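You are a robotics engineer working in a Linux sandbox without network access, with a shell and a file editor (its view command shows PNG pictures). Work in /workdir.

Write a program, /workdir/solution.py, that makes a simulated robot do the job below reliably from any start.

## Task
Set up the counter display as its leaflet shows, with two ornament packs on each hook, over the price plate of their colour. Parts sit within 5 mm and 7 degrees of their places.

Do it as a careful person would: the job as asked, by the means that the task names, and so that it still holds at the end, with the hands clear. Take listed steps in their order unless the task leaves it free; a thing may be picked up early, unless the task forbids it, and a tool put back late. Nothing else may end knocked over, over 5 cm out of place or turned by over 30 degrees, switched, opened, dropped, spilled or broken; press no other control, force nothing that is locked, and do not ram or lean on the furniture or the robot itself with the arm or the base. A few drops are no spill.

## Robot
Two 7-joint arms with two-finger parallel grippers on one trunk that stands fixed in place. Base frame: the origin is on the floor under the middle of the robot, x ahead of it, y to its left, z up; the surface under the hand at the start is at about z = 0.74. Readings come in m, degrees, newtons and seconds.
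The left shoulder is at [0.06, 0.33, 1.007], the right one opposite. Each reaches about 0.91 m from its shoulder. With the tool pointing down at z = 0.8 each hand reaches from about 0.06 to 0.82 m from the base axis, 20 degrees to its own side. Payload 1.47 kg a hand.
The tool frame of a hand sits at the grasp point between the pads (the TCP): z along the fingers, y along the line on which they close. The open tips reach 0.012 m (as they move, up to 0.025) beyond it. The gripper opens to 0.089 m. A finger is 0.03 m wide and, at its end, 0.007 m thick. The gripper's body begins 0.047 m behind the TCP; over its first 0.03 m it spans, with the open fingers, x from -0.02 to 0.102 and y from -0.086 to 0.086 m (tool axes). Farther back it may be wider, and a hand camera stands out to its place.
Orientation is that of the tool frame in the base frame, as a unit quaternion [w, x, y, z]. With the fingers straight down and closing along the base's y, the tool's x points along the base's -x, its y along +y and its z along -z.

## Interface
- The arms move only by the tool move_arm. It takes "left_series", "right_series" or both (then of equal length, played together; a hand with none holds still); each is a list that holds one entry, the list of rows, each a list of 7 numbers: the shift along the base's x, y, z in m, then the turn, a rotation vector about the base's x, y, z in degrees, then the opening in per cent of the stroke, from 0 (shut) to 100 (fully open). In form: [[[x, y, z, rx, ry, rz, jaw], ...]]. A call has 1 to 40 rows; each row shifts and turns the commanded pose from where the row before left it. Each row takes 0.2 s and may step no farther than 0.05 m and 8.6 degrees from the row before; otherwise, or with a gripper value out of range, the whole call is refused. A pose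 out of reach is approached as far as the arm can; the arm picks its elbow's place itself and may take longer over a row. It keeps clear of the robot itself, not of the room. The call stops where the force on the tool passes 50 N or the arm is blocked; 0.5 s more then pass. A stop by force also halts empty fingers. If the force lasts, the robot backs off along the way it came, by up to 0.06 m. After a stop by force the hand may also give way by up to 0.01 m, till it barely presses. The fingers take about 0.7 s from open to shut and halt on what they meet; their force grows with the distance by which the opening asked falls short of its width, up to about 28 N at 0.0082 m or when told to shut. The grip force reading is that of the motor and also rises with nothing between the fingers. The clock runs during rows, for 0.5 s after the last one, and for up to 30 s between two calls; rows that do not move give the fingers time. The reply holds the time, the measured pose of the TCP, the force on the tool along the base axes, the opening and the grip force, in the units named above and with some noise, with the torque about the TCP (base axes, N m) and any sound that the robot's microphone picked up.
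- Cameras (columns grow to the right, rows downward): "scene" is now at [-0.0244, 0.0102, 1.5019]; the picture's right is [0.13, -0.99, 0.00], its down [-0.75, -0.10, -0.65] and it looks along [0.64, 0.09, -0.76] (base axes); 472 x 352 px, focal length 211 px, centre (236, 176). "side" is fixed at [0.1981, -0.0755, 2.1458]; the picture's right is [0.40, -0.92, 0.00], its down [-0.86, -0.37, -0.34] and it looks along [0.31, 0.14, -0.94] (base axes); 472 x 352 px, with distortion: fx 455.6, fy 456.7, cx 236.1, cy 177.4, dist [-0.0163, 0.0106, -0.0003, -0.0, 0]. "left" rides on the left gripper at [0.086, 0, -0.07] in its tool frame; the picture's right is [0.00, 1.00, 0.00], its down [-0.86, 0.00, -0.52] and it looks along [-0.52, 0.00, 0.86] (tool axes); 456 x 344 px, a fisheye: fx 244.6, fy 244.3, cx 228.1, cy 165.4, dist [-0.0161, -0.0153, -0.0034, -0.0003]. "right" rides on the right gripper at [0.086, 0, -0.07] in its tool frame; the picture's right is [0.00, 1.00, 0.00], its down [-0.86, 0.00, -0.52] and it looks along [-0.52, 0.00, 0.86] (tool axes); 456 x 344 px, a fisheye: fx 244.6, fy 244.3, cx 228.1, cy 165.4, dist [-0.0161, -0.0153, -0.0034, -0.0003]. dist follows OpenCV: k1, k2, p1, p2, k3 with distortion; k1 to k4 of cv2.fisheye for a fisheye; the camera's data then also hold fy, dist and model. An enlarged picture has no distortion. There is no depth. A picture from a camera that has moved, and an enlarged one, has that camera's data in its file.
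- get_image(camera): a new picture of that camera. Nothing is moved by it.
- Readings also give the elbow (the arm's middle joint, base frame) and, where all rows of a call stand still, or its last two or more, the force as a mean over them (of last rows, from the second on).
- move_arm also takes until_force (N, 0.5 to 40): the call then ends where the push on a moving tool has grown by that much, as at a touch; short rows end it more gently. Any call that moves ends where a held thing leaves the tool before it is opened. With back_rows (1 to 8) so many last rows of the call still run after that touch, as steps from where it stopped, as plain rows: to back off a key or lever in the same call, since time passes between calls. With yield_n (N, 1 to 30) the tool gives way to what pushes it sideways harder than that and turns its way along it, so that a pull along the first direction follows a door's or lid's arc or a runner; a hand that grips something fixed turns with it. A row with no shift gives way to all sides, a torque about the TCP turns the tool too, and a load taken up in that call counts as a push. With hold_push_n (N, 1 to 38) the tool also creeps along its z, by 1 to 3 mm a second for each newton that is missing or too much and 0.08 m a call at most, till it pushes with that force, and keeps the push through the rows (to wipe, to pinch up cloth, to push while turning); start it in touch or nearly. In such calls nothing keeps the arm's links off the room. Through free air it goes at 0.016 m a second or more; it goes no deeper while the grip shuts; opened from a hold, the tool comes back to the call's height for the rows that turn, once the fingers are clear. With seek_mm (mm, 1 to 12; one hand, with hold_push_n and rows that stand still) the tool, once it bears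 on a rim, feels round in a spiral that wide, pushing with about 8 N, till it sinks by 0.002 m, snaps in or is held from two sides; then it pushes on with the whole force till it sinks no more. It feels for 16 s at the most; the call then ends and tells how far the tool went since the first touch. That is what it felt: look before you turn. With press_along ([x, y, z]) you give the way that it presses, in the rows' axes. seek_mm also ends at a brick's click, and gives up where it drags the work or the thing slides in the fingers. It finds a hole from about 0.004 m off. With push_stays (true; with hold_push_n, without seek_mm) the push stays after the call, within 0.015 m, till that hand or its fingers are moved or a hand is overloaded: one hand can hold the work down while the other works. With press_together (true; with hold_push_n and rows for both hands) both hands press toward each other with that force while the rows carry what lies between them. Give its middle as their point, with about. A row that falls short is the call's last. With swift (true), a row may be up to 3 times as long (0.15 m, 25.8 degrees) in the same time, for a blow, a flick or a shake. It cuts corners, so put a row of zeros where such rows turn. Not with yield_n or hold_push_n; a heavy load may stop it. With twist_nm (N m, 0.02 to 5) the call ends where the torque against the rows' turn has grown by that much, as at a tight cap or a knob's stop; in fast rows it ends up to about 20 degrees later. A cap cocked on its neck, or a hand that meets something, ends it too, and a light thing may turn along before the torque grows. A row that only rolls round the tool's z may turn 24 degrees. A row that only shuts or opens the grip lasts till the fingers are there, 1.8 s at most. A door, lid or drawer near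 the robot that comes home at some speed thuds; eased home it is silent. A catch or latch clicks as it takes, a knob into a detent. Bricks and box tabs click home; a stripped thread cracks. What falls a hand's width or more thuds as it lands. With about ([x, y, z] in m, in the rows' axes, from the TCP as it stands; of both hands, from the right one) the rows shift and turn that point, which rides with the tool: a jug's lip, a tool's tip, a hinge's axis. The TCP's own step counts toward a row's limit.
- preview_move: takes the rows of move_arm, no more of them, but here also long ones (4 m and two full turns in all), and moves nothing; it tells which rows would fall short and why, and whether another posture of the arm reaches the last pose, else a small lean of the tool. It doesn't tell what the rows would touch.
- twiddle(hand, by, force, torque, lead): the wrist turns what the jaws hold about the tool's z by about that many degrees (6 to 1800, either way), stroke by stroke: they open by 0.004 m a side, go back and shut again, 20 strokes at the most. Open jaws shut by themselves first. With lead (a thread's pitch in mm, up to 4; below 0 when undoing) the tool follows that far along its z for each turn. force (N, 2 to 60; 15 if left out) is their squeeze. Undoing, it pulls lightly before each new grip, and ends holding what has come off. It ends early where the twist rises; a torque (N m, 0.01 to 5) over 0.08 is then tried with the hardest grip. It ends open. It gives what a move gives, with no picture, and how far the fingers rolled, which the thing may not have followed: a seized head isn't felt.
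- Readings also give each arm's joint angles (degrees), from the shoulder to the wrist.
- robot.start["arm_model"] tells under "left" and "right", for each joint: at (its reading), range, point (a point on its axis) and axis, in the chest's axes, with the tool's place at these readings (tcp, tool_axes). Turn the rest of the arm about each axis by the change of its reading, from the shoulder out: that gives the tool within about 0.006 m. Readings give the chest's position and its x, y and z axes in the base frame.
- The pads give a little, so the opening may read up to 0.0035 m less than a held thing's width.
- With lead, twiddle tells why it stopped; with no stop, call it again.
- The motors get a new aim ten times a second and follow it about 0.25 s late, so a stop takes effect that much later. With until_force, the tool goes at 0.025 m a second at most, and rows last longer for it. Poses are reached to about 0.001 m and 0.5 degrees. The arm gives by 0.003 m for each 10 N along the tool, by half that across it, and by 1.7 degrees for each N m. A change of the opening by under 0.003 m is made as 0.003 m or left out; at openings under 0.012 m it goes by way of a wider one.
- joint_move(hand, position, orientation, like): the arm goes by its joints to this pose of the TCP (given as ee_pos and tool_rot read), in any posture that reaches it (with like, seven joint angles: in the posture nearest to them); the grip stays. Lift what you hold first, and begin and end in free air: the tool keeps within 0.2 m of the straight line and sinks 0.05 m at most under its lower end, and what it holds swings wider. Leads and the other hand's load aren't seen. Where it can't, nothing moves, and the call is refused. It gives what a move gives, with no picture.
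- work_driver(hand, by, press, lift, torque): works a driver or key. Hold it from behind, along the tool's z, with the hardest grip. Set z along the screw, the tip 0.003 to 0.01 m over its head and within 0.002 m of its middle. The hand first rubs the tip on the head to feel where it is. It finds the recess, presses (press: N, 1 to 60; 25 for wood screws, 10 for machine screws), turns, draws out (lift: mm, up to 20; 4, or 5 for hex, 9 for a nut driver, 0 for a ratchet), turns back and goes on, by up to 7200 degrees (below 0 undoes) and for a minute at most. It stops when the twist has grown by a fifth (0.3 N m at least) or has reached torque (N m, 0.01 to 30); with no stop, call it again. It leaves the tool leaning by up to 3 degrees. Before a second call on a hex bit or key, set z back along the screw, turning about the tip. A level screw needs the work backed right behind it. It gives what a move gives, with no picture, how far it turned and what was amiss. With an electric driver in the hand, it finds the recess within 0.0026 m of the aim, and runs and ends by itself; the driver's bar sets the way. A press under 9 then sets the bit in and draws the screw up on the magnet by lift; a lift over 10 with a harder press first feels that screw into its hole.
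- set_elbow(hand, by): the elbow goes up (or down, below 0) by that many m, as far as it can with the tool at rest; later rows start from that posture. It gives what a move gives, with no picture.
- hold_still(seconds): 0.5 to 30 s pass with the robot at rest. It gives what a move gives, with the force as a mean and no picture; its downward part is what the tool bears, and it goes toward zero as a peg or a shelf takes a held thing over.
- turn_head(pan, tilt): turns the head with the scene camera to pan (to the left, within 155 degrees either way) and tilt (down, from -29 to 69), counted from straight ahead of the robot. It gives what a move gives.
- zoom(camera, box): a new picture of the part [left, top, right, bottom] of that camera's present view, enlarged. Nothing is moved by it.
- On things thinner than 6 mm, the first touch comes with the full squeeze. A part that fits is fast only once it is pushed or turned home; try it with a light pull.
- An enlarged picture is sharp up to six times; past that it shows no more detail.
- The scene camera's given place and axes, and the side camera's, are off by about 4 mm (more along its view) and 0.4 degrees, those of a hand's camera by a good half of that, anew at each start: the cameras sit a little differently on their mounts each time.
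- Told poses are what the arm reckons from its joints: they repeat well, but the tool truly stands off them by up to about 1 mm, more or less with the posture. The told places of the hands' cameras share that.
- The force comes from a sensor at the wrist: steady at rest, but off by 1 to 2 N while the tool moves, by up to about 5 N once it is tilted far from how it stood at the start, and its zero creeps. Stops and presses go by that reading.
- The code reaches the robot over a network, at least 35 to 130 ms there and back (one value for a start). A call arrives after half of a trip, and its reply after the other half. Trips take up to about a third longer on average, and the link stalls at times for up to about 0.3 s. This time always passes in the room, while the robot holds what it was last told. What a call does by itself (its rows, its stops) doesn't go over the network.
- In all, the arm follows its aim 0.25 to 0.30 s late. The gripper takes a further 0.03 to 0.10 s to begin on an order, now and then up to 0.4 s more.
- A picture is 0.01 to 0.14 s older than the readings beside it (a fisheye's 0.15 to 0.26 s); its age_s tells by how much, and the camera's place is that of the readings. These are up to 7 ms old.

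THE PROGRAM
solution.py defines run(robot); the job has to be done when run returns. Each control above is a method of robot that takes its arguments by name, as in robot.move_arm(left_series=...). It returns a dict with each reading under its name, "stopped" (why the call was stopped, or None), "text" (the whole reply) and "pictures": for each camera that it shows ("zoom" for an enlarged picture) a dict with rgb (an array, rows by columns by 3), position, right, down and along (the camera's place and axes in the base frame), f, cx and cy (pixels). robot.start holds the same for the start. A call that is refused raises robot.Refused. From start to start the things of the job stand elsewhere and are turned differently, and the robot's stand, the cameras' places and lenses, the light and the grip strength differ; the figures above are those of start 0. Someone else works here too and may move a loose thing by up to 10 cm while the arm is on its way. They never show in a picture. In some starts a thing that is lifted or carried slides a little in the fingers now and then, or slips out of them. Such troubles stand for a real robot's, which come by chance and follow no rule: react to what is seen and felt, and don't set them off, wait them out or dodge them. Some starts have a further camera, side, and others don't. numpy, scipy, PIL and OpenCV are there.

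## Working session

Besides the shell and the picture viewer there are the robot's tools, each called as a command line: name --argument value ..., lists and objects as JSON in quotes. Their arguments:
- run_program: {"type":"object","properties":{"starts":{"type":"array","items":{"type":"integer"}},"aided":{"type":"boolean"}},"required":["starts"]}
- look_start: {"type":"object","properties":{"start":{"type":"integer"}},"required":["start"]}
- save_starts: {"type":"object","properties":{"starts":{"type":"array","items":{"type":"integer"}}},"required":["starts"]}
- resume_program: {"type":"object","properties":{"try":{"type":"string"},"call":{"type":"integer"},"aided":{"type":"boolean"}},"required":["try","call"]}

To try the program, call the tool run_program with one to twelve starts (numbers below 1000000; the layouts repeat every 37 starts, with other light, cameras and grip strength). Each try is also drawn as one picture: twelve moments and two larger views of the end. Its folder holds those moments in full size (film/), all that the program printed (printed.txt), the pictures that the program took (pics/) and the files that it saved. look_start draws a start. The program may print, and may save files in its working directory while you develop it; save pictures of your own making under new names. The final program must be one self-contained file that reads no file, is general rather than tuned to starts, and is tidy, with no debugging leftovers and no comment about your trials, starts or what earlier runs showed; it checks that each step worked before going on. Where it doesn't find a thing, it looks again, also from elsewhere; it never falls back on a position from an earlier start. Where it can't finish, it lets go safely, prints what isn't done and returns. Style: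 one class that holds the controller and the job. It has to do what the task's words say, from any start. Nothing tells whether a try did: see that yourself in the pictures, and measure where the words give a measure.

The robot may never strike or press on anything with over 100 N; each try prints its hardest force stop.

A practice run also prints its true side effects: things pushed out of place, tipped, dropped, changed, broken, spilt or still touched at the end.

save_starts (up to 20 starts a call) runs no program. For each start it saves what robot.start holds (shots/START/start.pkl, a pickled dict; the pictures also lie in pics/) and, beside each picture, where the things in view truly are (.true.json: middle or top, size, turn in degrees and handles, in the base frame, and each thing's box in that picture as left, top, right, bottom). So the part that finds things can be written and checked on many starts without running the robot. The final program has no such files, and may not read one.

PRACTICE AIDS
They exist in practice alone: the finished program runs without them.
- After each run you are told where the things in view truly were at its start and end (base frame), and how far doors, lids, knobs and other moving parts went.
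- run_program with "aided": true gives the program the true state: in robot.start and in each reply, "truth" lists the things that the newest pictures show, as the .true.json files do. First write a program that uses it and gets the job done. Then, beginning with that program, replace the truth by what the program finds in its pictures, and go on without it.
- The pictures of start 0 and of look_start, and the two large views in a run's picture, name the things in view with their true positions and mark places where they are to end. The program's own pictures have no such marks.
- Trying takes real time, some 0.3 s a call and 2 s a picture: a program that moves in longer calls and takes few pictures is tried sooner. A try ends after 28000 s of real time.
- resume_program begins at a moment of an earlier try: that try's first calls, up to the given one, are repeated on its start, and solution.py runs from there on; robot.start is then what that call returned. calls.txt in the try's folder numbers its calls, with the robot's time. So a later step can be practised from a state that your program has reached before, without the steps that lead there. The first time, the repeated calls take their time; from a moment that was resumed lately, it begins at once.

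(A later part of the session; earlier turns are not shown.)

```bash
cd /workdir/dev; wc -l p1.py p2.py p3.py p4.py dbg.py; cat p1.py
```

```text
   344 p1.py
   524 p2.py
   365 p3.py
   595 p4.py
   165 dbg.py
  1993 total
"""Sets up the counter display as its leaflet shows.

Lengths are in millimetres and angles in degrees, except in the calls to the
robot. Poses are 4 x 4 matrices in the base frame. A part's own frame has its
origin in the middle of its foot, x along its width, y to its back and z up.
"""
from collections import Counter
from itertools import product
from types import SimpleNamespace

import cv2
import numpy as np
from scipy.sparse.csgraph import dijkstra
from scipy.spatial.transform import Rotation


# ------------------------------------------------------------------ geometry

def shift(x=0.0, y=0.0, z=0.0):
    pose = np.zeros(np.broadcast(x, y, z).shape + (4, 4)) + np.eye(4)
    pose[..., 0, 3], pose[..., 1, 3], pose[..., 2, 3] = x, y, z
    return pose


def turn(axis, degrees):
    i, j = {"x": (1, 2), "y": (2, 0), "z": (0, 1)}[axis]
    angle = np.radians(degrees)
    pose = np.zeros(np.shape(angle) + (4, 4)) + np.eye(4)
    pose[..., i, i] = pose[..., j, j] = np.cos(angle)
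    pose[..., j, i], pose[..., i, j] = np.sin(angle), -np.sin(angle)
    return pose


def twist(six):
    """The pose of a shift followed by a rotation vector."""
    pose = shift(*six[:3])
    pose[:3, :3] = Rotation.from_rotvec(six[3:], degrees=True).as_matrix()
    return pose


def difference(start, end):
    """The shift and the rotation vector, in base axes, from one pose to another."""
    rotation = Rotation.from_matrix(end[:3, :3] @ start[:3, :3].T)
    return np.r_[end[:3, 3] - start[:3, 3], rotation.as_rotvec(degrees=True)]


def apply(pose, points):
    return np.asarray(points, float) @ pose[:3, :3].T + pose[:3, 3]


def dot(a, b):
    return (a * b).sum(-1)


def norm(vectors):
    return np.sqrt(dot(vectors, vectors))


def unit(vectors):
    return vectors / (norm(vectors)[..., None] + 1e-12)


def grid(*axes):
    return np.stack(np.meshgrid(*axes, indexing="ij"), -1).reshape(-1, len(axes)).astype(float)


def around(limit, step):
    return np.arange(-int(limit / step), int(limit / step) + 1) * step


inverse = np.linalg.inv
CUBE, UP, SHRINK = grid(*[(0, 1)] * 3) > 0, np.array([0.0, 0, 1]), np.array([[1], [-1]])


# -------------------------------------------------------------------- shapes

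def block(x, y, z):
    """A box as its low and high corner; a single number is a width about zero."""
    return np.sort([(-a / 2, a / 2) if np.isscalar(a) else a for a in (x, y, z)], axis=1).T


def tube(x, y, outer, inner, z):
    walls = [block(outer, (s * inner / 2, s * outer / 2), z) for s in (-1, 1)]
    walls += [block((s * inner / 2, s * outer / 2), inner, z) for s in (-1, 1)]
    return [wall + (x, y, 0) for wall in walls]


def comb(length, gap, y, z):
    """What is left of a strip that has a gap at each of the display's three columns."""
    ends = [-length / 2] + [x + s * gap / 2 for x in COLUMNS.values() for s in (-1, 1)] + [length / 2]
    return [block(ends[i:i + 2], y, z) for i in range(0, 8, 2)]


def corners(boxes):
    boxes = np.asarray(boxes)
    return np.where(CUBE, boxes[:, 1:], boxes[:, :1]).reshape(-1, 3)


def inside(boxes, points):
    return ((points[:, None] > boxes[:, 0]) & (points[:, None] < boxes[:, 1])).all(2).any(1)


def skin(boxes, step):
    """Points on the faces of boxes."""
    faces = []
    for low, high in boxes:
        ticks = [np.linspace(a, b, int((b - a) / step) + 2) for a, b in zip(low, high)]
        faces += [grid(*[t[[0, -1]] if k == axis else t for k, t in enumerate(ticks)]) for axis in range(3)]
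    return np.unique(np.vstack(faces), axis=0)


def thin(points, cell):
    """One of the points from each cube of a size."""
    return points[np.unique(np.floor(points / cell) @ (1, 4096, 4096 ** 2), return_index=True)[1]]


def gaps(boxes, points, moves, limit):
    """The least distance, up to a limit, between points and boxes, for each of some shifts of the boxes."""
    least = np.full(len(moves), float(limit))
    low, high = boxes[:, 0] + moves.min(0) - limit, boxes[:, 1] + moves.max(0) + limit
    points = points[((points > low.min(0)) & (points < high.max(0))).all(1)]
    for box, near in zip(boxes, ((points > low[:, None]) & (points < high[:, None])).all(2)):
        if near.any():
            local = points[near] - moves[:, None]
            least = np.minimum(least, norm(np.maximum(box[0] - local, local - box[1]).clip(0)).min(1))
    return least


def shape(boxes, rod=(), hole=None, step=1.5):
    """A solid with samples of its edges (place, direction, radius, weight) and of its surface."""
    boxes, edges = np.array(boxes, float), []
    for (low, high), axis in product(boxes, range(3)):
        count = max(1, int((high - low)[axis] / step))
        ticks = list(zip(low, high))
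        ticks[axis] = low[axis] + (np.arange(count) + 0.5) / count * (high - low)[axis]
        points, axes = grid(*ticks), np.roll(np.eye(3), -axis, 0)
        filled = sum(inside(boxes, points + 0.05 * (a * axes[1] + b * axes[2])).astype(int)
                     for a, b in product((-1, 1), repeat=2))
        edges += [np.r_[point, axes[0], 0] for point in points[filled == 1]]
    for a, b in zip(np.array(rod), np.array(rod)[1:]):
        points = np.linspace(a, b, int(norm(b - a) / step))
        edges += [np.r_[point, unit(b - a), s * ROD_RADIUS] for point in points for s in (-1, 1)]
    if hole:
        height, radius, depth = hole
        edges += [[radius * np.cos(a), y, height + radius * np.sin(a), -np.sin(a), 0, np.cos(a), 0]
                  for a in np.radians(np.arange(0, 360, 12)) for y in (-depth, depth)]
    edges = np.array(edges)
    heading = abs(edges[:, 3:6]).argmax(1)
    weights = np.bincount(heading)[heading] ** -0.5  # the few short edges tell as much as the long ones
    order = np.argsort(np.random.default_rng(0).exponential(size=len(edges)) / weights)
    edges = np.c_[edges, weights / weights.mean()][order]
    faces = skin(boxes, 4 * step)
    bulk = np.array([*boxes, *(np.sort([a, b], 0) + [[-ROD_RADIUS], [ROD_RADIUS]] for a, b in zip(rod, rod[1:]))])
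    return SimpleNamespace(boxes=boxes, bulk=bulk, edges=edges, faces=faces,
                           cloud=thin(np.vstack([edges[:, :3], faces]), 3),
                           middle=(faces.min(0) + faces.max(0)) / 2, radius=norm(np.ptp(edges[:, :3], axis=0)) / 2)


TABLE = 740.0
COLUMNS = {"blue": -75.0, "red": 0.0, "green": 75.0}  # as the leaflet shows them, seen from the front
SOCKET, RAIL = (127.5, 40.0), -55.0
FLOOR, SOCKET_TOP, RAIL_TOP = 12.0, 46.0, 19.0
SLOT_FLOOR, NOTCH_FLOOR, CLIP_CEILING = 130.5, 18.0, 16.6
ROD, ROD_RADIUS = [(0, -6.2, 1.5), (0, -66, 1.5), (0, -73, 7.5)], 1.6
HOLE, HOLE_RADIUS = 64.0, 6.6
DEPTHS = {"upright": 34.0, "bar": 19.5, "hook": 20.6, "plate": 7.0}  # how deep each part goes into its seat
ENTERED = {"upright": 30.0, "bar": 14.0, "hook": 13.0, "plate": 4.5}  # so near to home, it is past the mouth
# How widely to feel for the mouth: along the part's x and y, and about its z.
FUMBLE = {"upright": (0.35, 0.35, 0.2), "bar": (0.4, 0.35, 0.07), "hook": (0.7, 0.4, 0.3), "plate": (0.5, 0.4, 0.15)}
PROBES = 10
PACK_DEPTHS = (29.0, 51.0)
PLACES = ([("upright", side) for side in (-1, 1)] + [("bar", 0)]
          + [(kind, colour) for kind in ("hook", "plate") for colour in COLUMNS]
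          + [("pack", (colour, row)) for row in (0, 1) for colour in COLUMNS])
# Where each part meets what bears it, and how far round that to look.
JOINS = {"upright": ([(0, 0, 0)], 22), "bar": ([(-128, 0, 0), (128, 0, 0)], 22), "hook": ([(0, 0, 0)], 24),
         "plate": ([(0, 0, 0)], 28), "pack": ([(0, 0, HOLE)], 70)}
# The height about which each part rocks in its place, and how far it may shift and turn there.
PLAY = {"base": (0, (1, 1, 0.1, 0.02, 0.02, 0.2)), "upright": (17, (0.5, 0.5, 0.2, 0.8, 0.8, 1.5)),
        "bar": (10, (0.8, 1.5, 0.2, 1.5, 0.05, 0.5)), "hook": (CLIP_CEILING, (2, 1.5, 0.8, 4, 2, 3)),
        "plate": (0, (1, 1, 0.5, 5, 1, 1.5)), "pack": (HOLE + HOLE_RADIUS, (2, 3, 2, 4, 4, 8))}
MOUNT_PLAY = ((2, 2, 2.5, 0.25, 0.25, 0.25), (4, 4, 6, 0.4, 0.4, 0.4))  # of a hand's camera, and of the head's
RACK_FLOOR, REST_FLOOR = 5.0, 4.0
LEAFLET_LEAN, LEAFLET_DEPTH = 30.0, 172.0

SHAPES = {
    "base": shape([block(290, 130, (0, FLOOR))]
                  + tube(-SOCKET[0], SOCKET[1], 29, 20.6, (FLOOR, SOCKET_TOP))
                  + tube(SOCKET[0], SOCKET[1], 29, 20.6, (FLOOR, SOCKET_TOP))
                  + [block(220, (RAIL + s * 2.4, RAIL + s * 6), (FLOOR, RAIL_TOP)) for s in (-1, 1)]
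                  + comb(220, 47.1, (RAIL - 2.4, RAIL + 2.4), (FLOOR, RAIL_TOP)), step=2),
    "upright": shape([block(20, 20, (0, SLOT_FLOOR)), block((-10, -5), 6.5, (SLOT_FLOOR, 150))]
                     + [block(20, (s * 3.25, s * 10), (SLOT_FLOOR, 150)) for s in (-1, 1)]),
    "bar": shape([block(265, 6, (0, NOTCH_FLOOR))] + comb(263, 19.2, 6, (NOTCH_FLOOR, 22))),
    "hook": shape([block(16, 12.5, (CLIP_CEILING, 30))]
                  + [block(16, (s * 3.35, s * 6.25), (0, CLIP_CEILING)) for s in (-1, 1)], rod=ROD, step=1),
    "plate": shape([block(46, 4, (0, 30))], step=1),
    "pack": shape([block(44, 18, (0, 50)), block(32, 1.7, (50, 76))], hole=(HOLE, HOLE_RADIUS, 0.86)),
    "rack": shape([block(120, (-140, 25), (0, 13.3))]
                  + tube(-35, 0, 34, 23.2, (13.3, 25)) + tube(35, 0, 34, 23.2, (13.3, 25)), step=2),
    "rest": shape([block(180, 40, (0, REST_FLOOR))]
                  + [block((a * 70, a * 90), (b * 4.3, b * 20), (REST_FLOOR, 11))
                     for a, b in product((-1, 1), repeat=2)], step=2),
    "leaflet": shape([block(420, (0, 1), (0, 297))], step=3),
}
REVERSIBLE = ("bar", "plate", "pack", "rest")
# The attitudes in which things rest, where upright is not the only one.
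ATTITUDES = {"leaflet": [turn("x", -LEAFLET_LEAN)], "upright": turn("x", (0, 90)), "bar": turn("x", (0, 90)),
             "plate": [*turn("x", (0, 90)), turn("y", 90)], "pack": [*turn("x", (0, 90)), turn("y", 90)],
             "hook": [np.eye(4), *turn("x", (4.7, 4.7, 17.5, -90)) @ turn("y", (90, -90, 180, 0))]}
MARKS = {"upright": SLOT_FLOOR - 1, "bar": NOTCH_FLOOR - 1}  # above this height, edges tell which way a part faces
PRINT = grid(around(11, 0.5), (-2.1, 2.1), np.arange(23, 28, 0.5))  # the name along the top of a price plate
SWAY = ROD[-1] + grid((-4.5, 4.5), (-3, 10), (-6, 0))  # where the play of the display can bring the tip of a hook
INVENTORY = ([("base", "white", 1), ("rack", "wood", 1), ("rest", "wood", 1)]
             + [("pack", colour, 2) for colour in COLUMNS] + [("upright", "pale", 2)]
             + [("plate", colour, 1) for colour in COLUMNS] + [("hook", "dark", 3), ("bar", None, 1)])
CREDIBLE = 0.55  # the share of a thing's outline that has to show
AREA, CELL = np.array([(150, 1050), (-620, 680)]), 5


# --------------------------------------------------------------------- robot

SIDES, OTHER = {"left": 1, "right": -1}, {"left": "right", "right": "left"}
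UPPER_ARM, FOREARM, WRIST = np.array([[52.5, 0, 293], [-77.5, 0, 342.5], [-76, 0, 246.8]])
PARKED = np.array([-53.0, -20, 2, 118, 1, 82, -111])
JOINT_WEIGHTS = (1, 1, 1, 1, 0.6, 0.6, 0.3)
STROKE = 88.8
# Ways to hold each part: the axis on which the fingers close, the width there, where the pads go, and a cost.
GRIPS = {
    "upright": [(axis, 20, (0, 0, z), cost) for axis in (0, 1) for z, cost in ((125, 0), (95, 0.5))],
    "bar": [(axis, width, (x, 0, 11), abs(x) / 40) for axis, width in ((1, 6), (2, 22)) for x in (0, -37, 37, -95, 95)],
    "hook": [(1, 12.5, (0, 0, 20), 0), (0, 16, (0, 0, 26), 0)],
    "plate": [(0, 46, (0, y, 20), abs(y) / 9) for y in (0, -18, 18)] + [(1, 4, (x, 0, 20), abs(x) / 40) for x in (0, -12, 12)],
    "pack": [(0, 44, (0, 0, 38), 0), (1, 18, (0, 0, 32), 1)],
}
PAD_SHIFTS = grid((0, -5, 5, -10, 10), [0], (0, -3, -6, -9, -12, -16))
STANDOFF, LIFT, HOVER, FREE = 70.0, 30.0, 7.0, 36.0
PICK_SLACK, PLACE_SLACK = 7.0, 4.0
DESCENT = np.outer((15, 0), UP)  # the way down onto the work top
TRIES = 16  # steps that may be spent on one place of the display


def tip_depth(opening):
    """How far the fingertips reach beyond the tool's centre."""
    return np.sqrt(55 ** 2 - (opening / 2 - 9) ** 2) - 29.9


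def hand_boxes(opening):
    half, tip = opening / 2, tip_depth(opening)
    finger = [(32, (half, half + 7.5), (tip - 10, tip)),
              (32, (half, half + 14), (tip - 38, tip - 10)),
              (30, (half, half + 19), (tip - 50, tip - 38)),
              (30, (0, half + 27), (tip - 75, tip - 50)),
              (24, (0, 57 + 0.36 * opening), (-80, tip - 62))]
    boxes = [block(x, (s * y[0], s * y[1]), z) for x, y, z in finger for s in (-1, 1)]
    body = [block(40, 104, (-70, -45)), block(56, 104, (-90, -70)), block(76, 104, (-150, -90)),
            block((-60, -30), 32, (-119, -81)), block(90, 90, (-200, -150))]
    camera = [block((74, 108), 28, (-98, -61)), block((30, 85), 14, (-125, -85))]
    return np.array(boxes + body + camera)


LINK_BOXES = [np.array([block((-65, 115), 180, (-50, 355))]),
              np.array([block((-125, 55), 160, (-55, 130)), block((-125, -30), 150, (130, 390))]),
              np.array([block((-122, 45), 140, (-48, 60))])]
TRUNK = np.array([block((-300, 140), 480, (0, 1000)), block((-300, 70), 200, (1000, 1650))])


def make(kind, colour, pose, place=None):
    return SimpleNamespace(kind=kind, colour=colour, shape=SHAPES[kind], pose=pose, place=place)


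def resting(kind):
    """The poses in which a kind of thing rests over the origin, the usual one first."""
    form = SHAPES[kind]
    return [shift(*-apply(attitude, form.boxes[0].mean(0))[:2], -apply(attitude, corners(form.bulk))[:, 2].min())
            @ attitude for attitude in ATTITUDES.get(kind, [np.eye(4)])]


def middle_of(thing):
    return apply(thing.pose, thing.shape.middle)


def edges_of(*things):
    """The places and directions of the edge samples of some things, the most telling first."""
    rows = [np.c_[apply(thing.pose, thing.shape.edges[:, :3]), thing.shape.edges[:, 3:6] @ thing.pose[:3, :3].T,
                  np.linspace(0, 1, len(thing.shape.edges))] for thing in things]
    rows = np.vstack(rows)
    return rows[rows[:, 6].argsort(), :6]


def extent_of(*things):
    return np.vstack([apply(thing.pose, corners(thing.shape.bulk)) for thing in things])


class Setback(Exception):
    """A step did not work; the job can go on after another look."""


class DisplayBuilder:
    def __init__(self, robot):
        self.robot, self.reading = robot, robot.start
        self.things, self.clutter = [], np.zeros((0, 3))
        self.last_seen, self.false_leads = {}, []
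        self.shoulders = {hand: 1000 * (np.array(robot.start["arm_model"][hand]["point"][1])
                                        + robot.start["chest position"]) for hand in SIDES}
        self.mounts = {camera: np.eye(4) for camera in ("scene", *SIDES)}
        self.lenses = {camera: self.picture(camera, robot.start["pictures"][camera]) for camera in self.mounts}
        self.eyes = {hand: inverse(self.tool(hand)) @ self.lenses[hand].pose for hand in SIDES}
        self.limits = np.array(robot.start["arm_model"]["left"]["range"]).T
        self.aims = {hand: self.tool(hand) for hand in SIDES}
        self.jaws = {hand: self.opening(hand) for hand in SIDES}
        self.loads = {hand: None for hand in SIDES}
        self.grip_tables = {kind: self.grip_table(kind) for kind in GRIPS}
        self.chance = np.random.default_rng(0)

    # -------------------------------------------------------------- readings

    def tool(self, hand):
        pose = shift(*1000 * np.array(self.reading[hand + "_ee_pos"]))
        pose[:3, :3] = Rotation.from_quat(np.roll(self.reading[hand + "_tool_rot"], -1)).as_matrix()
        return pose

    def joints(self, hand):
        return np.array(self.reading[hand + "_joint angles"], float)

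    def opening(self, hand):
        return 1000 * self.reading[hand + "_opening"]

    def links(self, hand, joints):
        """The frames of the upper arm, the forearm, the wrist and the tool."""
        q, side = np.moveaxis(joints, -1, 0), SIDES[hand]
        upper = shift(*self.shoulders[hand]) @ turn("z", -side * q[0]) @ turn("y", q[1]) @ turn("z", -side * q[2])
        fore = upper @ shift(*UPPER_ARM) @ turn("y", q[3])
        wrist = fore @ shift(*FOREARM) @ turn("z", -side * q[4]) @ turn("y", q[5])
        return upper, fore, wrist, wrist @ shift(*WRIST) @ turn("z", 180 - side * q[6])

    def arm_solids(self, hand):
        """An arm as (pose, boxes) pairs."""
        frames = (*self.links(hand, self.joints(hand))[:3], self.tool(hand))
        return list(zip(frames, LINK_BOXES + [hand_boxes(self.opening(hand))]))

    def all(self, kind, colour=None):
        return [thing for thing in self.things if thing.kind == kind and colour in (None, thing.colour)]
```

```bash
cd /workdir/dev; cat p2.py
```

```text
    # -------------------------------------------------------------- pictures

    def picture(self, camera, data):
        pose = shift(*1000 * np.array(data["position"]))
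        pose[:3, :3] = Rotation.from_matrix(np.c_[data["right"], data["down"], data["along"]]).as_matrix()
        arms = [(frame, boxes[:-3] if hand == camera else boxes) for hand in SIDES
                for frame, boxes in self.arm_solids(hand)[3 if hand == camera else 0:]]
        return SimpleNamespace(camera=camera, pose=pose, f=data["f"], centre=np.array([data["cx"], data["cy"]]),
                               size=np.array(data["rgb"].shape[1::-1]), maps={}, arms=arms,
                               fisheye=data["dist"] if data.get("model") == "fisheye" else None,
                               image=cv2.GaussianBlur(data["rgb"].astype(np.float32), (0, 0), 0.7))

    def viewpoint(self, picture):
        return picture.pose @ self.mounts[picture.camera]

    def lens(self, camera, tool=None):
        """A camera's plain view from where it is, or would be with the tool at a pose."""
        if camera in SIDES:
            self.lenses[camera].pose = (self.tool(camera) if tool is None else tool) @ self.eyes[camera]
        return self.lenses[camera]

    def project(self, picture, points):
        local = apply(inverse(self.viewpoint(picture)), points)
        if picture.fisheye is None:
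            return picture.centre + picture.f * local[..., :2] / np.maximum(local[..., 2:], 1)
        angle = np.arctan2(norm(local[..., :2]), local[..., 2]).clip(0, 1.2)
        angle = angle * np.polyval([*picture.fisheye[::-1], 1], angle ** 2)
        return picture.centre + picture.f * angle[..., None] * unit(local[..., :2])

    @staticmethod
    def in_frame(picture, pixels, border=4):
        return ((pixels > border) & (pixels < picture.size - border)).all(-1)

    def sample(self, picture, layer, points):
        """The values of a picture-sized array at the places where points show."""
        pixels = self.project(picture, points).clip(0, picture.size - 1).astype(int)
        return layer[pixels[..., 1], pixels[..., 0]]

    def photograph(self, camera, points, margin=0.0):
        """An enlarged picture of some points with a margin round them; None if they are out of view."""
        lens = self.lens(camera)
        pixels = self.project(lens, points)
        pad = margin * lens.f / norm(points - lens.pose[:3, 3]).min()
        low, high = (pixels.min(0) - pad).clip(0, lens.size), (pixels.max(0) + pad).clip(0, lens.size)
        if (high - low).min() < 8:
            return None
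        half = np.minimum(np.maximum(high - low, lens.size / 6) if camera == "scene"
                          else max(*(high - low), lens.size[0] / 6), lens.size) / 2
        middle = ((low + high) / 2).clip(half, lens.size - half)
        box = np.r_[middle - half, middle + half].tolist()
        return self.picture(camera, self.robot.zoom(camera=camera, box=box)["pictures"]["zoom"])

    def mosaic(self, camera, low, high, tiles):
        """A wide, sharp picture put together from enlarged ones, between two slopes of the line of sight."""
        view = self.viewpoint(self.lens(camera))

        def tile(low, high):
            return self.photograph(camera, apply(view, 500 * grid(*np.linspace(low, high, 3).T, [1])))

        def spread(picture):
            scale = whole.f / picture.f
            warp = np.c_[scale * np.eye(2), whole.centre - 0.5 - scale * (picture.centre - 0.5)]
            return cv2.warpAffine(picture.image, warp, tuple(map(int, whole.size)), flags=cv2.INTER_CUBIC,
                                  borderMode=cv2.BORDER_REPLICATE)

        coarse = tile(low, high)
        whole, cell = SimpleNamespace(**vars(coarse)), (high - low) / tiles
        whole.f = 450 / cell[0]
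        width, height = np.rint(cell * whole.f).astype(int)
        whole.centre, whole.size = -low * whole.f, np.multiply((width, height), tiles)
        whole.image = spread(coarse)
        for column, row in product(*map(range, tiles)):
            area = np.s_[row * height:(row + 1) * height, column * width:(column + 1) * width]
            part = spread(tile(low + cell * (column, row), low + cell * (column + 1, row + 1)))[area]
            exposure = cv2.GaussianBlur(whole.image[area], (0, 0), 30) / (cv2.GaussianBlur(part, (0, 0), 30) + 0.1)
            whole.image[area] = (part * exposure).clip(0, 255)
        return whole

    def panorama(self):
        """The whole work top, as the scene camera shows it."""
        self.note(self.robot.turn_head(pan=3, tilt=48))
        lens = self.lenses["scene"] = self.picture("scene", self.robot.get_image(camera="scene")["pictures"]["scene"])
        rim = [(x, s * y, z) for x, y, z in ((190, 440, TABLE), (450, 590, TABLE), (950, 590, 1020)) for s in (-1, 1)]
        slopes = (self.project(lens, rim).clip(0, lens.size) - lens.centre) / lens.f
        return self.mosaic("scene", slopes.min(0), slopes.max(0), (3, 3))

    def colours(self, picture):
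        """Brightness, redness and blueness as logarithms, against the grey of the work top."""
        if "colours" not in picture.maps:
            logs = np.log(cv2.GaussianBlur(picture.image, (0, 0), 0.8).clip(0) + 4)
            layers = np.dstack([logs[..., 1], logs[..., 0] - logs[..., 1], logs[..., 2] - logs[..., 1]])
            top = grid(np.arange(430, 760, 6), np.arange(-330, 480, 6), [TABLE])
            top = top[self.in_frame(picture, self.project(picture, top))]
            values = self.sample(picture, layers, top) if len(top) > 3000 else layers[::6, ::6].reshape(-1, 3)
            grey = values[norm(values[:, 1:]) < 0.25]
            picture.maps["colours"] = layers - np.median(grey if len(grey) else values, axis=0)
        return np.moveaxis(picture.maps["colours"], 2, 0)

    def tint(self, picture, name):
        """Where a picture has a colour."""
        light, red, blue = self.colours(picture)
        neutral = np.hypot(red, blue) < 0.16
        return {"red": (red > 0.4) & (blue > -0.3),
                "green": (red < -0.17) & (blue < -0.06),
                "blue": (blue - red > 0.2) & (blue > 0.03),
                "wood": (red > 0.08) & (red < 0.5) & (blue < -0.28),
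                "dark": neutral & (light < -0.36),
                "pale": neutral & (light > -0.25),
                "white": neutral & (light > 0.12),
                None: neutral}[name]

    # ------------------------------------------------------- matching shapes

    @staticmethod
    def hidden(points, eyes, solids):
        """Which points cannot be seen from an eye, or each from its own, past some solids."""
        result = np.zeros(len(points), bool)
        for pose, boxes in solids:
            view = inverse(pose)
            local = apply(view, points)
            rays = apply(view, eyes) - local
            rays[abs(rays) < 1e-9] = 1e-9
            todo = np.flatnonzero(~result)
            for group in (np.array([[boxes[:, 0].min(0), boxes[:, 1].max(0)]]), boxes):
                cuts = (group + [[0.03], [-0.03]] - local[todo, None, None]) / rays[todo, None, None]
                enter, leave = cuts.min(2).max(2), cuts.max(2).min(2)
                todo = todo[((leave > np.maximum(enter, 1e-3)) & (enter < 1)).any(1)]
            result[todo] = True
        return result

    def screens(self, picture, but=()):
        """The solids that may stand before something in a picture."""
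        solids = [(thing.pose, thing.shape.boxes) for thing in self.things if not any(thing is x for x in but)]
        return solids + picture.arms

    def outline(self, picture, form, pose, screens, count=None):
        """The visible edge samples of a shape: their places, pixels, normals in the picture, and weights."""
        eye, edges = self.viewpoint(picture)[:3, 3], form.edges[:count]
        points, directions = apply(pose, edges[:, :3]), edges[:, 3:6] @ pose[:3, :3].T
        points += edges[:, 6:7] * unit(np.cross(directions, points - eye))
        pixels = self.project(picture, points)
        seen = np.flatnonzero(self.in_frame(picture, pixels))
        seen = seen[~self.hidden(points[seen], eye, [(pose, form.boxes), *screens])]
        along = unit(self.project(picture, points[seen] + directions[seen]) - pixels[seen])
        return points[seen], pixels[seen], along[:, ::-1] * (-1, 1), edges[seen, 7]

    @staticmethod
    def edge_maps(picture, scale):
        """How well each pixel of the scaled picture suits an edge, in per cent, for eight directions of its normal."""
        if scale not in picture.maps:
            image = cv2.resize(picture.image, None, fx=scale, fy=scale, interpolation=cv2.INTER_AREA)
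            image = 25 * np.sqrt(image.clip(0) + 10)
            dx, dy = cv2.Sobel(image, -1, 1, 0) / 8, cv2.Sobel(image, -1, 0, 1) / 8
            even, odd = (dx * dx - dy * dy).mean(2), (2 * dx * dy).mean(2)
            power = np.hypot(even, odd) + 1e-6
            strength = power / (power + max(25 * np.median(power), 6))
            maps = []
            for angle in np.arange(8) * np.pi / 4:
                layer = strength * ((even * np.cos(angle) + odd * np.sin(angle)) / power).clip(0) ** 2
                layer = cv2.GaussianBlur(cv2.dilate(layer.astype(np.float32), np.ones((3, 3))), (0, 0), 0.8)
                maps.append(np.pad(100 * (layer - 0.7 * cv2.blur(layer, (21, 21))), 1).round().astype(np.int8))
            picture.maps[scale] = np.array(maps)
        return picture.maps[scale]

    def busy(self, picture, level, width):
        """Where a picture has an edge nearby."""
        edges = self.edge_maps(picture, 1).max(0)[1:-1, 1:-1] > level
        return cv2.dilate(edges.astype(np.uint8), np.ones((width, width))) > 0

    def sweep(self, pictures, form, turns, spots, step, screens, samples=260):
        """How well the edges of a shape match, for each orientation at each of some nearby spots."""
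        middle = spots.mean(0)
        total, count = np.zeros((len(turns), len(spots))), np.full((len(turns), 1), 8.0)
        for picture, solids in zip(pictures, screens):
            view = inverse(self.viewpoint(picture))
            distance = norm(apply(view, middle + turns[0, :3, 3]))
            scale = 2 ** min(0, round(2 * np.log2(3.5 * distance / (step * picture.f))) / 2)
            maps, offsets = self.edge_maps(picture, scale), ((spots - middle) @ view[:3, :3].T).astype(np.float32)
            for k, orientation in enumerate(turns):
                points, _, normals, _ = self.outline(picture, form, shift(*middle) @ orientation, solids, samples)
                channels = np.rint(np.arctan2(normals[:, 1], normals[:, 0]) * 8 / np.pi).astype(int) % 8
                local = apply(view, points).astype(np.float32)
                zoom = scale * picture.f / (local[:, 2] + offsets[:, 2:])
                u, v = (((local[:, i] + offsets[:, i, None]) * zoom + scale * picture.centre[i] + 1)
                        .clip(0, maps.shape[2 - i] - 1).astype(int) for i in (0, 1))
                total[k] += maps[channels, v, u].sum(1)
                count[k] += len(points)
        return total / count / 100

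    def best_shift(self, picture, pixels, normals, weights, reach):
        """The shift in a picture, within a reach in pixels, that lays a whole outline best on edges."""
        scale = 2 ** min(0, round(2 * np.log2(12 / reach)) / 2)
        maps, shifts = self.edge_maps(picture, scale), grid(*[around(reach * scale + 1, 1)] * 2)
        channels = np.rint(np.arctan2(normals[:, 1], normals[:, 0]) * 8 / np.pi).astype(int) % 8
        u, v = ((pixels * scale + 1 + shifts[:, None]).clip(0, np.array(maps.shape[:0:-1]) - 1).astype(int)).T
        scores = weights @ maps[channels[:, None], v, u] * (1 - 0.1 * (norm(shifts) / reach / scale) ** 2)
        lead = (scores - scores.max()) / weights.sum()
        near = (norm(shifts - shifts[scores.argmax()]) < 2.5) * np.exp(0.4 * lead)
        return near @ shifts / near.sum() / scale

    @staticmethod
    def nearest_edges(picture, pixels, normals, reach):
        """The offset, along each normal, and the strength of the best edge within reach."""
        if "noise" not in picture.maps:
            picture.maps["noise"] = np.median(norm(picture.image[:, 2:] - picture.image[:, :-2]))
        steps = np.arange(-np.ceil(reach) - 1.5, np.ceil(reach) + 1.6, 0.5)
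        lines = pixels[:, None] - 0.5 + steps[:, None] * normals[:, None]
        profile = sum(cv2.remap(picture.image, (lines + k * normals[:, None, ::-1] * (-1, 1)).astype(np.float32),
                                None, cv2.INTER_LINEAR, borderMode=cv2.BORDER_REPLICATE) for k in (-1.5, 0, 1.5)) / 3
        slope = norm(profile[:, 3:] - profile[:, :-3])
        before, here, after = slope[:, :-2], slope[:, 1:-1], slope[:, 2:]
        offsets = steps[2:-3] + 0.25
        merit = ((here >= before) & (here > after)) * np.sqrt(here) * np.exp(-1.2 * (offsets / reach) ** 2)
        best = np.arange(len(pixels)), merit.argmax(1)
        bend = np.minimum(before[best] - 2 * here[best] + after[best], -1e-6)
        offset = offsets[best[1]] + (0.25 * (before[best] - after[best]) / bend).clip(-0.5, 0.5)
        return offset, (merit[best] > 0) * here[best] / (picture.maps["noise"] + 1)

    def fit(self, pictures, members, reach, mounts=(), play=0.7):
        """Pull things onto the edges in some pictures; returns the share of each outline that is found.

        A member is a thing, a frame, and how far it may shift along and turn about that frame's axes.
        """
        things, starts = [member[0] for member in members], [member[0].pose for member in members]
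        told = [picture.pose for picture in pictures]
        wobble = (play, play, play, 0.1, 0.1, 0.1)
        stands = [len(members) + [np.allclose(pose, other) for other in told].index(True) for pose in told]
        spreads = 1e-3 + np.array([member[2] for member in members] + [wobble] * len(pictures)
                                  + [MOUNT_PLAY[camera == "scene"] for camera in mounts])
        state = np.zeros_like(spreads)
        for k, camera in enumerate(mounts):
            state[k - len(mounts)] = difference(np.eye(4), self.mounts[camera])

        def effect(frame, points, gradients):
            levers = np.radians(np.cross(points - frame[:3, 3], gradients))
            return np.c_[gradients @ frame[:3, :3], levers @ frame[:3, :3]]

        for stage, window in enumerate((reach, reach / 2, min(reach / 3, 1.5), 0.8, 0.6, 0.5)):
            rows, errors, weights, found = [], [], [], np.zeros((len(members), 2))
            for (j, picture), (i, (thing, frame, _)) in product(zip(stands, pictures), enumerate(members)):
                camera = self.viewpoint(picture)
                screens = self.screens(picture, [thing])
                points, pixels, normals, worth = self.outline(picture, thing.shape, thing.pose, screens)
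                if len(points) < 5:
                    continue
                local = apply(inverse(camera), points)
< truncated lines 247-297 >
...@ shift(*-pivot) @ thing.pose
        spots = pivot + grid(around(reach, step), around(reach, step), [0])
        scores = self.sweep(pictures, thing.shape, turns, spots, step, [self.screens(p, [thing]) for p in pictures])
        k, m = np.unravel_index(scores.argmax(), scores.shape)
        thing.pose = shift(*spots[m]) @ turns[k]

    def merit(self, pictures, thing, share):
        """How credible a fitted thing is, from its outline and its colour."""
        form, tinted = thing.shape, []
        points = apply(thing.pose, form.faces)
        inner = apply(thing.pose, form.faces - np.sign(form.faces - form.boxes[0].mean(0)))
        for picture in pictures:
            seen = self.in_frame(picture, self.project(picture, points))
            seen &= ~self.hidden(points, self.viewpoint(picture)[:3, 3],
                                 self.screens(picture, [thing]) + [(thing.pose, form.boxes)])
            tinted += list(self.sample(picture, self.tint(picture, thing.colour), inner[seen]))
        thing.why = (round(share, 2), round(sum(tinted) / (len(tinted) + 1), 2), round(thing.seen, 2))
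        return share * min(1, sum(tinted) / (len(tinted) + 1) / 0.3) * min(1, thing.seen / 0.6)

    def showing(self, pictures, thing):
        """Those of some pictures that have a thing in their frame."""
        points = apply(thing.pose, thing.shape.edges[:60, :3])
        return [picture for picture in pictures if self.in_frame(picture, self.project(picture, points)).mean() > 0.3]

    def recognise(self, pictures, thing, reach, swing=None):
        """Match a thing near its pose, on what it rests on; tells what share of its outline shows."""
        pictures, thing.seen = self.showing(pictures, thing), 0
        if not pictures:
            return 0.0
        self.settle(pictures, thing, reach, 2.0, swing)
        return self.fit(pictures, [self.on_top(thing)], 3)[0]

    # ---------------------------------------------------------------- survey

    def support(self, kind, spots, standing):
        """The height of what a thing would rest on at some spots."""
        heights = np.full(len(spots), TABLE)
        for thing in self.things:
            if thing.kind in ("base", "rack", "rest") and kind not in ("base", "rack", "rest", "leaflet"):
                low, high = thing.shape.boxes[0]
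                x, y = apply(inverse(thing.pose), spots)[:, :2].T
                heights[(x > low[0]) & (x < high[0]) & (y > low[1]) & (y < high[1])] = TABLE + high[2]
                if standing and thing.kind == "rack" and kind == "upright":
                    heights[np.hypot(abs(x) - 35, y) < 6] = TABLE + RACK_FLOOR
                if standing and thing.kind == "rack" and kind == "plate":
                    heights[(abs(x) < 7) & (y > low[1]) & (y < -25)] = TABLE + RACK_FLOOR
        return heights

    def matches(self, picture, kind, colour, attitude, area):
        """For each likely spot in an area: the best score and pose of a thing that rests there in some attitude."""
        form, standing = SHAPES[kind], attitude[2, 2] > 0.5
        body = apply(attitude, corners(form.boxes[:1]))
        radius, top = np.ptp(body, axis=0)[:2].min() / 2, body[:, 2].max()
        step = float(np.clip(round(form.radius / 15), 3, 5))
        yaws = np.arange(0, 180 if kind in REVERSIBLE and standing else 360, min(10, 85 * step / form.radius))
        turns = turn("z", yaws[abs(yaws - 270) < 35] if kind == "leaflet" else yaws) @ attitude
        spots = grid(np.arange(*AREA[0], step), np.arange(*AREA[1], step), [TABLE])
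        spots = spots[area(spots) & self.in_frame(picture, self.project(picture, spots))]
        spots[:, 2] = self.support(kind, spots, standing)
        tint, probes = self.tint(picture, colour), grid(around(0.6, 0.6) * radius, around(0.6, 0.6) * radius, (0.3 * top, 0.65 * top, top))
        spots = spots[np.mean([self.sample(picture, tint, spots + probe) for probe in probes], 0) > 0.3]
        if radius < 12:
            busy = self.busy(picture, 30, 7)
            spots = spots[np.any([self.sample(picture, busy, spots + probe) for probe in probes[2::3]], 0)]
        blinds = [(other.pose, other.shape.boxes) for other in self.things if other.kind in ("base", "leaflet")]
        spots = spots[~self.hidden(spots + (0, 0, 0.6 * top), self.viewpoint(picture)[:3, 3], blinds)]
        if not len(spots):
            return []
        peaks = []
        cells = np.unique(spots[:, :2] // (norm(spots - picture.pose[:3, 3]).mean() / 6), axis=0, return_inverse=True)[1]
        for cell in range(cells.max() + 1):
            group = spots[cells.ravel() == cell]
            scores = self.sweep([picture], form, turns, group, step, [()])
            peaks += zip(scores.max(0), shift(*group.T) @ turns[scores.argmax(0)], group)
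        return peaks

    def overlaps(self, picture, thing):
        """Whether a thing would take the room of another one, or is only a ghost of its like."""
        core = apply(thing.pose, grid(*np.linspace(*thing.shape.boxes[0], 7)[1:-1].T))
        eye = self.viewpoint(picture)[:3, 3]
        others = [other for other in self.things if other is not thing]
        alike = [(other.pose, other.shape.boxes) for other in others if other.colour == thing.colour and other.kind in GRIPS]
        return (any(inside(other.shape.boxes, apply(inverse(other.pose), core)).mean() > 0.3 for other in others)
                or self.hidden(2 * core - eye, eye, alike).mean() > 0.5)

    def orient(self, pictures, thing, flips=(0,)):
        """Of the ways round that give a part much the same outline, take the one that some pictures show."""
        middle, form = shift(*thing.shape.middle), thing.shape
        rolls = turn("z", (0, 90, 180, 270) if thing.kind == "upright" else [0])
        poses = (thing.pose @ middle @ turn("y", flips)[:, None] @ rolls @ inverse(middle)).reshape(-1, 4, 4)
        scores = np.zeros(len(poses))
        for picture in self.showing(pictures, thing):
            screens = self.screens(picture, [thing])
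            if thing.kind in MARKS:
                marks = SimpleNamespace(boxes=form.boxes, edges=form.edges[form.edges[:, 2] > MARKS[thing.kind]])
                scores += self.sweep([picture], marks, poses, grid(*[around(2.4, 0.8)] * 3), 0.8, [screens]).max(1)
            elif thing.kind == "plate":
                for k, pose in enumerate(poses):
                    points = apply(pose, PRINT)
                    seen = ~self.hidden(points, self.viewpoint(picture)[:3, 3], [(pose, form.boxes), *screens])
                    if seen.mean() > 0.2:
                        scores[k] += self.sample(picture, self.colours(picture)[0], points[seen]).std()
        thing.pose = poses[scores.argmax()]

    def suggest(self, source, pictures, kind, colour, attitude, area, count):
        """The best few matches, with their merits in all pictures, that one picture suggests within an area."""
        candidates, taken = [], np.full((1, 3), np.inf)
        for _, pose, spot in sorted(self.matches(source, kind, colour, attitude, area), key=lambda peak: -peak[0])[:1500]:
            thing = make(kind, colour, pose)
            if len(candidates) < count and norm(taken - spot).min() > 11 and not self.overlaps(source, thing):
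                taken = np.vstack([taken, spot])
                candidates.append((self.merit(pictures, thing, self.recognise(pictures, thing, 8)), thing))
        return sorted(candidates, key=lambda candidate: -candidate[0])

    def find(self, source, pictures, kind, colour, count, area):
        """Add up to so many things of a kind that stand within an area."""
        for merit, thing in self.suggest(source, pictures, kind, colour, resting(kind)[0], area, 2 + 3 * count):
            if count and merit > CREDIBLE and not self.overlaps(source, thing):
                self.orient(pictures, thing)
                self.things.append(thing)
                count -= 1

    def pin_down(self, pictures, thing):
        """Find a thing near its pose in any attitude, as it may lean on something; tells how credible it is."""
        form, core = thing.shape, shift(*thing.shape.boxes[0].mean(0))
        near = [(other.pose, other.shape.boxes) for other in self.things if other is not thing
                and norm(apply(other.pose, other.shape.cloud) - middle_of(thing)).min() < form.radius + 30]
        turns = np.tile(np.eye(4), (3600, 1, 1))
        turns[:, :3, :3] = Rotation.random(len(turns), self.chance).as_matrix()
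        turns[:1200] = turn("z", self.chance.uniform(0, 360, 1200)) @ self.chance.choice(resting(thing.kind), 1200)
        turns[:, :3, 3] = (thing.pose @ core)[:3, 3]
        poses = turns @ inverse(core)
        for reach, step, keep, spread in ((20, 4, 60, 6), (6, 3, 20, 3), (3, 1.5, 8, 0)):
            moves = grid(*[around(reach, step)] * 3)
            moves = moves[moves[:, 2] + (poses @ core)[:, 2, 3].max() > TABLE]
            scores = self.sweep(pictures, form, poses, moves, step, [near] * len(pictures), 120)
            best = np.argsort(-scores.max(1))[:keep]
            poses = shift(*moves[scores[best].argmax(1)].T) @ poses[best]
            if spread:
                tilts = [twist([0, 0, 0, *angles]) for angles in self.chance.normal(0, spread, (20, 3))]
                poses = (poses[:, None] @ core @ [np.eye(4), *tilts] @ inverse(core)).reshape(-1, 4, 4)
        fits = []
        for thing.pose in poses:
            share = self.fit(pictures, [(thing, shift(*middle_of(thing)), (5, 5, 5, 8, 8, 8))], 3)[0]
            fits.append((self.merit(pictures, thing, share), thing.pose))
        merit, thing.pose = max(fits, key=lambda entry: entry[0])
        return merit

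    def lay(self, thing):
        """Set a thing level on its support, if it nearly is."""
        middle, axis = middle_of(thing), thing.pose[:3, abs(thing.pose[2, :3]).argmax()]
        lean = np.degrees(np.cross(np.sign(axis[2]) * axis, UP))
        if norm(lean) < 3:
            thing.pose = twist([*middle, *lean]) @ shift(*-middle) @ thing.pose
        gap = extent_of(thing)[:, 2].min() - self.support(thing.kind, middle[None], False)[0]
        if abs(gap) < 3:
            thing.pose = shift(z=-gap) @ thing.pose

    def before_wall(self, points):
        """How far points lie before the wall that the leaflet's stand backs onto."""
        leaflet = self.all("leaflet")[0].pose @ turn("x", LEAFLET_LEAN)
        return LEAFLET_DEPTH - (points - leaflet[:3, 3]) @ leaflet[:3, 1]

    def map_top(self, picture):
        """Find the extent of the work top and its bare parts."""
        cells = grid(np.arange(*AREA[0], CELL), np.arange(*AREA[1], CELL), [TABLE])
        light, red, blue = self.colours(picture)
        plain = ~self.busy(picture, 35, 3) & (np.hypot(red, blue) < 0.05) & (light > -0.3) & (light < 0.17)
        bare = self.sample(picture, plain, cells) & (self.before_wall(cells) > 0)
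        bare &= self.in_frame(picture, self.project(picture, cells))
        bare = bare.reshape(len(np.arange(*AREA[0], CELL)), -1).astype(np.uint8)
        patches = cv2.morphologyEx(bare, cv2.MORPH_OPEN, np.ones((4, 4)))
        _, labels, stats, _ = cv2.connectedComponentsWithStats(cv2.dilate(patches, np.ones((5, 21))))
        main = patches * (labels == 1 + stats[1:, cv2.CC_STAT_AREA].argmax())
        self.top = cv2.fillConvexPoly(np.zeros_like(bare), cv2.convexHull(cv2.findNonZero(main)), 1)
        self.bare = cells[(self.top & bare).ravel() > 0]

    def over_top(self, points, margin=0):
        """Which points lie over the work top, within its edge by a margin (beyond it, if below 0)."""
        depth = cv2.distanceTransform(self.top, cv2.DIST_L2, 3) - cv2.distanceTransform(1 - self.top, cv2.DIST_L2, 3)
        i, j = np.rint((points[:, :2] - AREA[:, 0]) / CELL).clip(0, np.array(depth.shape) - 1).astype(int).T
        return depth[i, j] * CELL > margin

    def in_room(self, points, margin=-60):
        return self.over_top(points, margin) & (self.before_wall(points) > 0)

    def map_clutter(self, picture):
        """Take whatever else stands on the work top for an obstacle that fills its whole silhouette."""
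        light, red, blue = self.colours(picture)
        cells = grid(np.arange(*AREA[0], 8), np.arange(*AREA[1], 8), [TABLE])
        cells = cells[self.over_top(cells, 8)]
        terms = lambda u, v: np.stack([u ** i * v ** j for i in range(3) for j in range(3 - i)], -1)
        shading = np.linalg.lstsq(terms(*(self.project(picture, self.bare) / picture.size).T),
                                  self.sample(picture, light, self.bare), rcond=None)[0]
        light = light - terms(*np.meshgrid(*(np.arange(n) / n for n in picture.size))) @ shading
        known = np.zeros(light.shape, np.uint8)
        for pose, boxes in self.screens(picture):
            for box in boxes:
                outline = self.project(picture, apply(pose, corners([box + np.ptp(box, axis=0).min() / 6 * np.array([[-1], [1]])]))).clip(-5000, 5000)
                cv2.fillConvexPoly(known, cv2.convexHull(outline.astype(np.int32)), 1)
        rim = self.project(picture, np.vstack([cells, cells + (0, 0, 40)]))
        region = cv2.fillConvexPoly(np.zeros_like(known), cv2.convexHull(rim.astype(np.int32)), 1)
        strange = ((light > 0.15) | (np.hypot(red, blue) > 0.15)) & ~self.tint(picture, "green")
        strange = strange.astype(np.uint8) & region & (1 - cv2.dilate(known, np.ones((9, 9))))
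        strange = cv2.morphologyEx(strange, cv2.MORPH_OPEN, np.ones((7, 7)))
        strange = cv2.morphologyEx(cv2.dilate(strange, np.ones((35, 15)), anchor=(7, 27)), cv2.MORPH_CLOSE, np.ones((21, 21)))
        blobs = cv2.findContours(strange, cv2.RETR_EXTERNAL, cv2.CHAIN_APPROX_SIMPLE)[0]
        filled = cv2.drawContours(1 - region, [blob for blob in blobs if cv2.contourArea(blob) > 1500], -1, 1, cv2.FILLED)
        self.clutter = np.zeros((0, 3))
        for height in np.arange(10, 300, 10):
            cells = cells[self.sample(picture, filled, cells + (0, 0, height)) > 0]
            self.clutter = np.vstack([self.clutter, cells + (0, 0, height + 10)])
        self.debug = filled

    def missing(self):
        """The kinds and colours of the parts of which not all are known."""
        return [(kind, colour) for kind, colour, count in INVENTORY
                if kind in GRIPS and len(self.all(kind, colour)) < count]

    def search(self, pictures, entries):
        """Look for what is not known of some entries of the inventory, where such things are kept."""
        for (kind, colour, count), source in product(entries, pictures):
            def area(spots):
                racked = self.support(kind, spots, True) == TABLE + RACK_FLOOR
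                return self.in_room(spots, 0) & (racked if kind in ("upright", "plate") else True)

            if len(self.all(kind, colour)) < count:
                self.find(source, pictures, kind, colour, count - len(self.all(kind, colour)), area)
```

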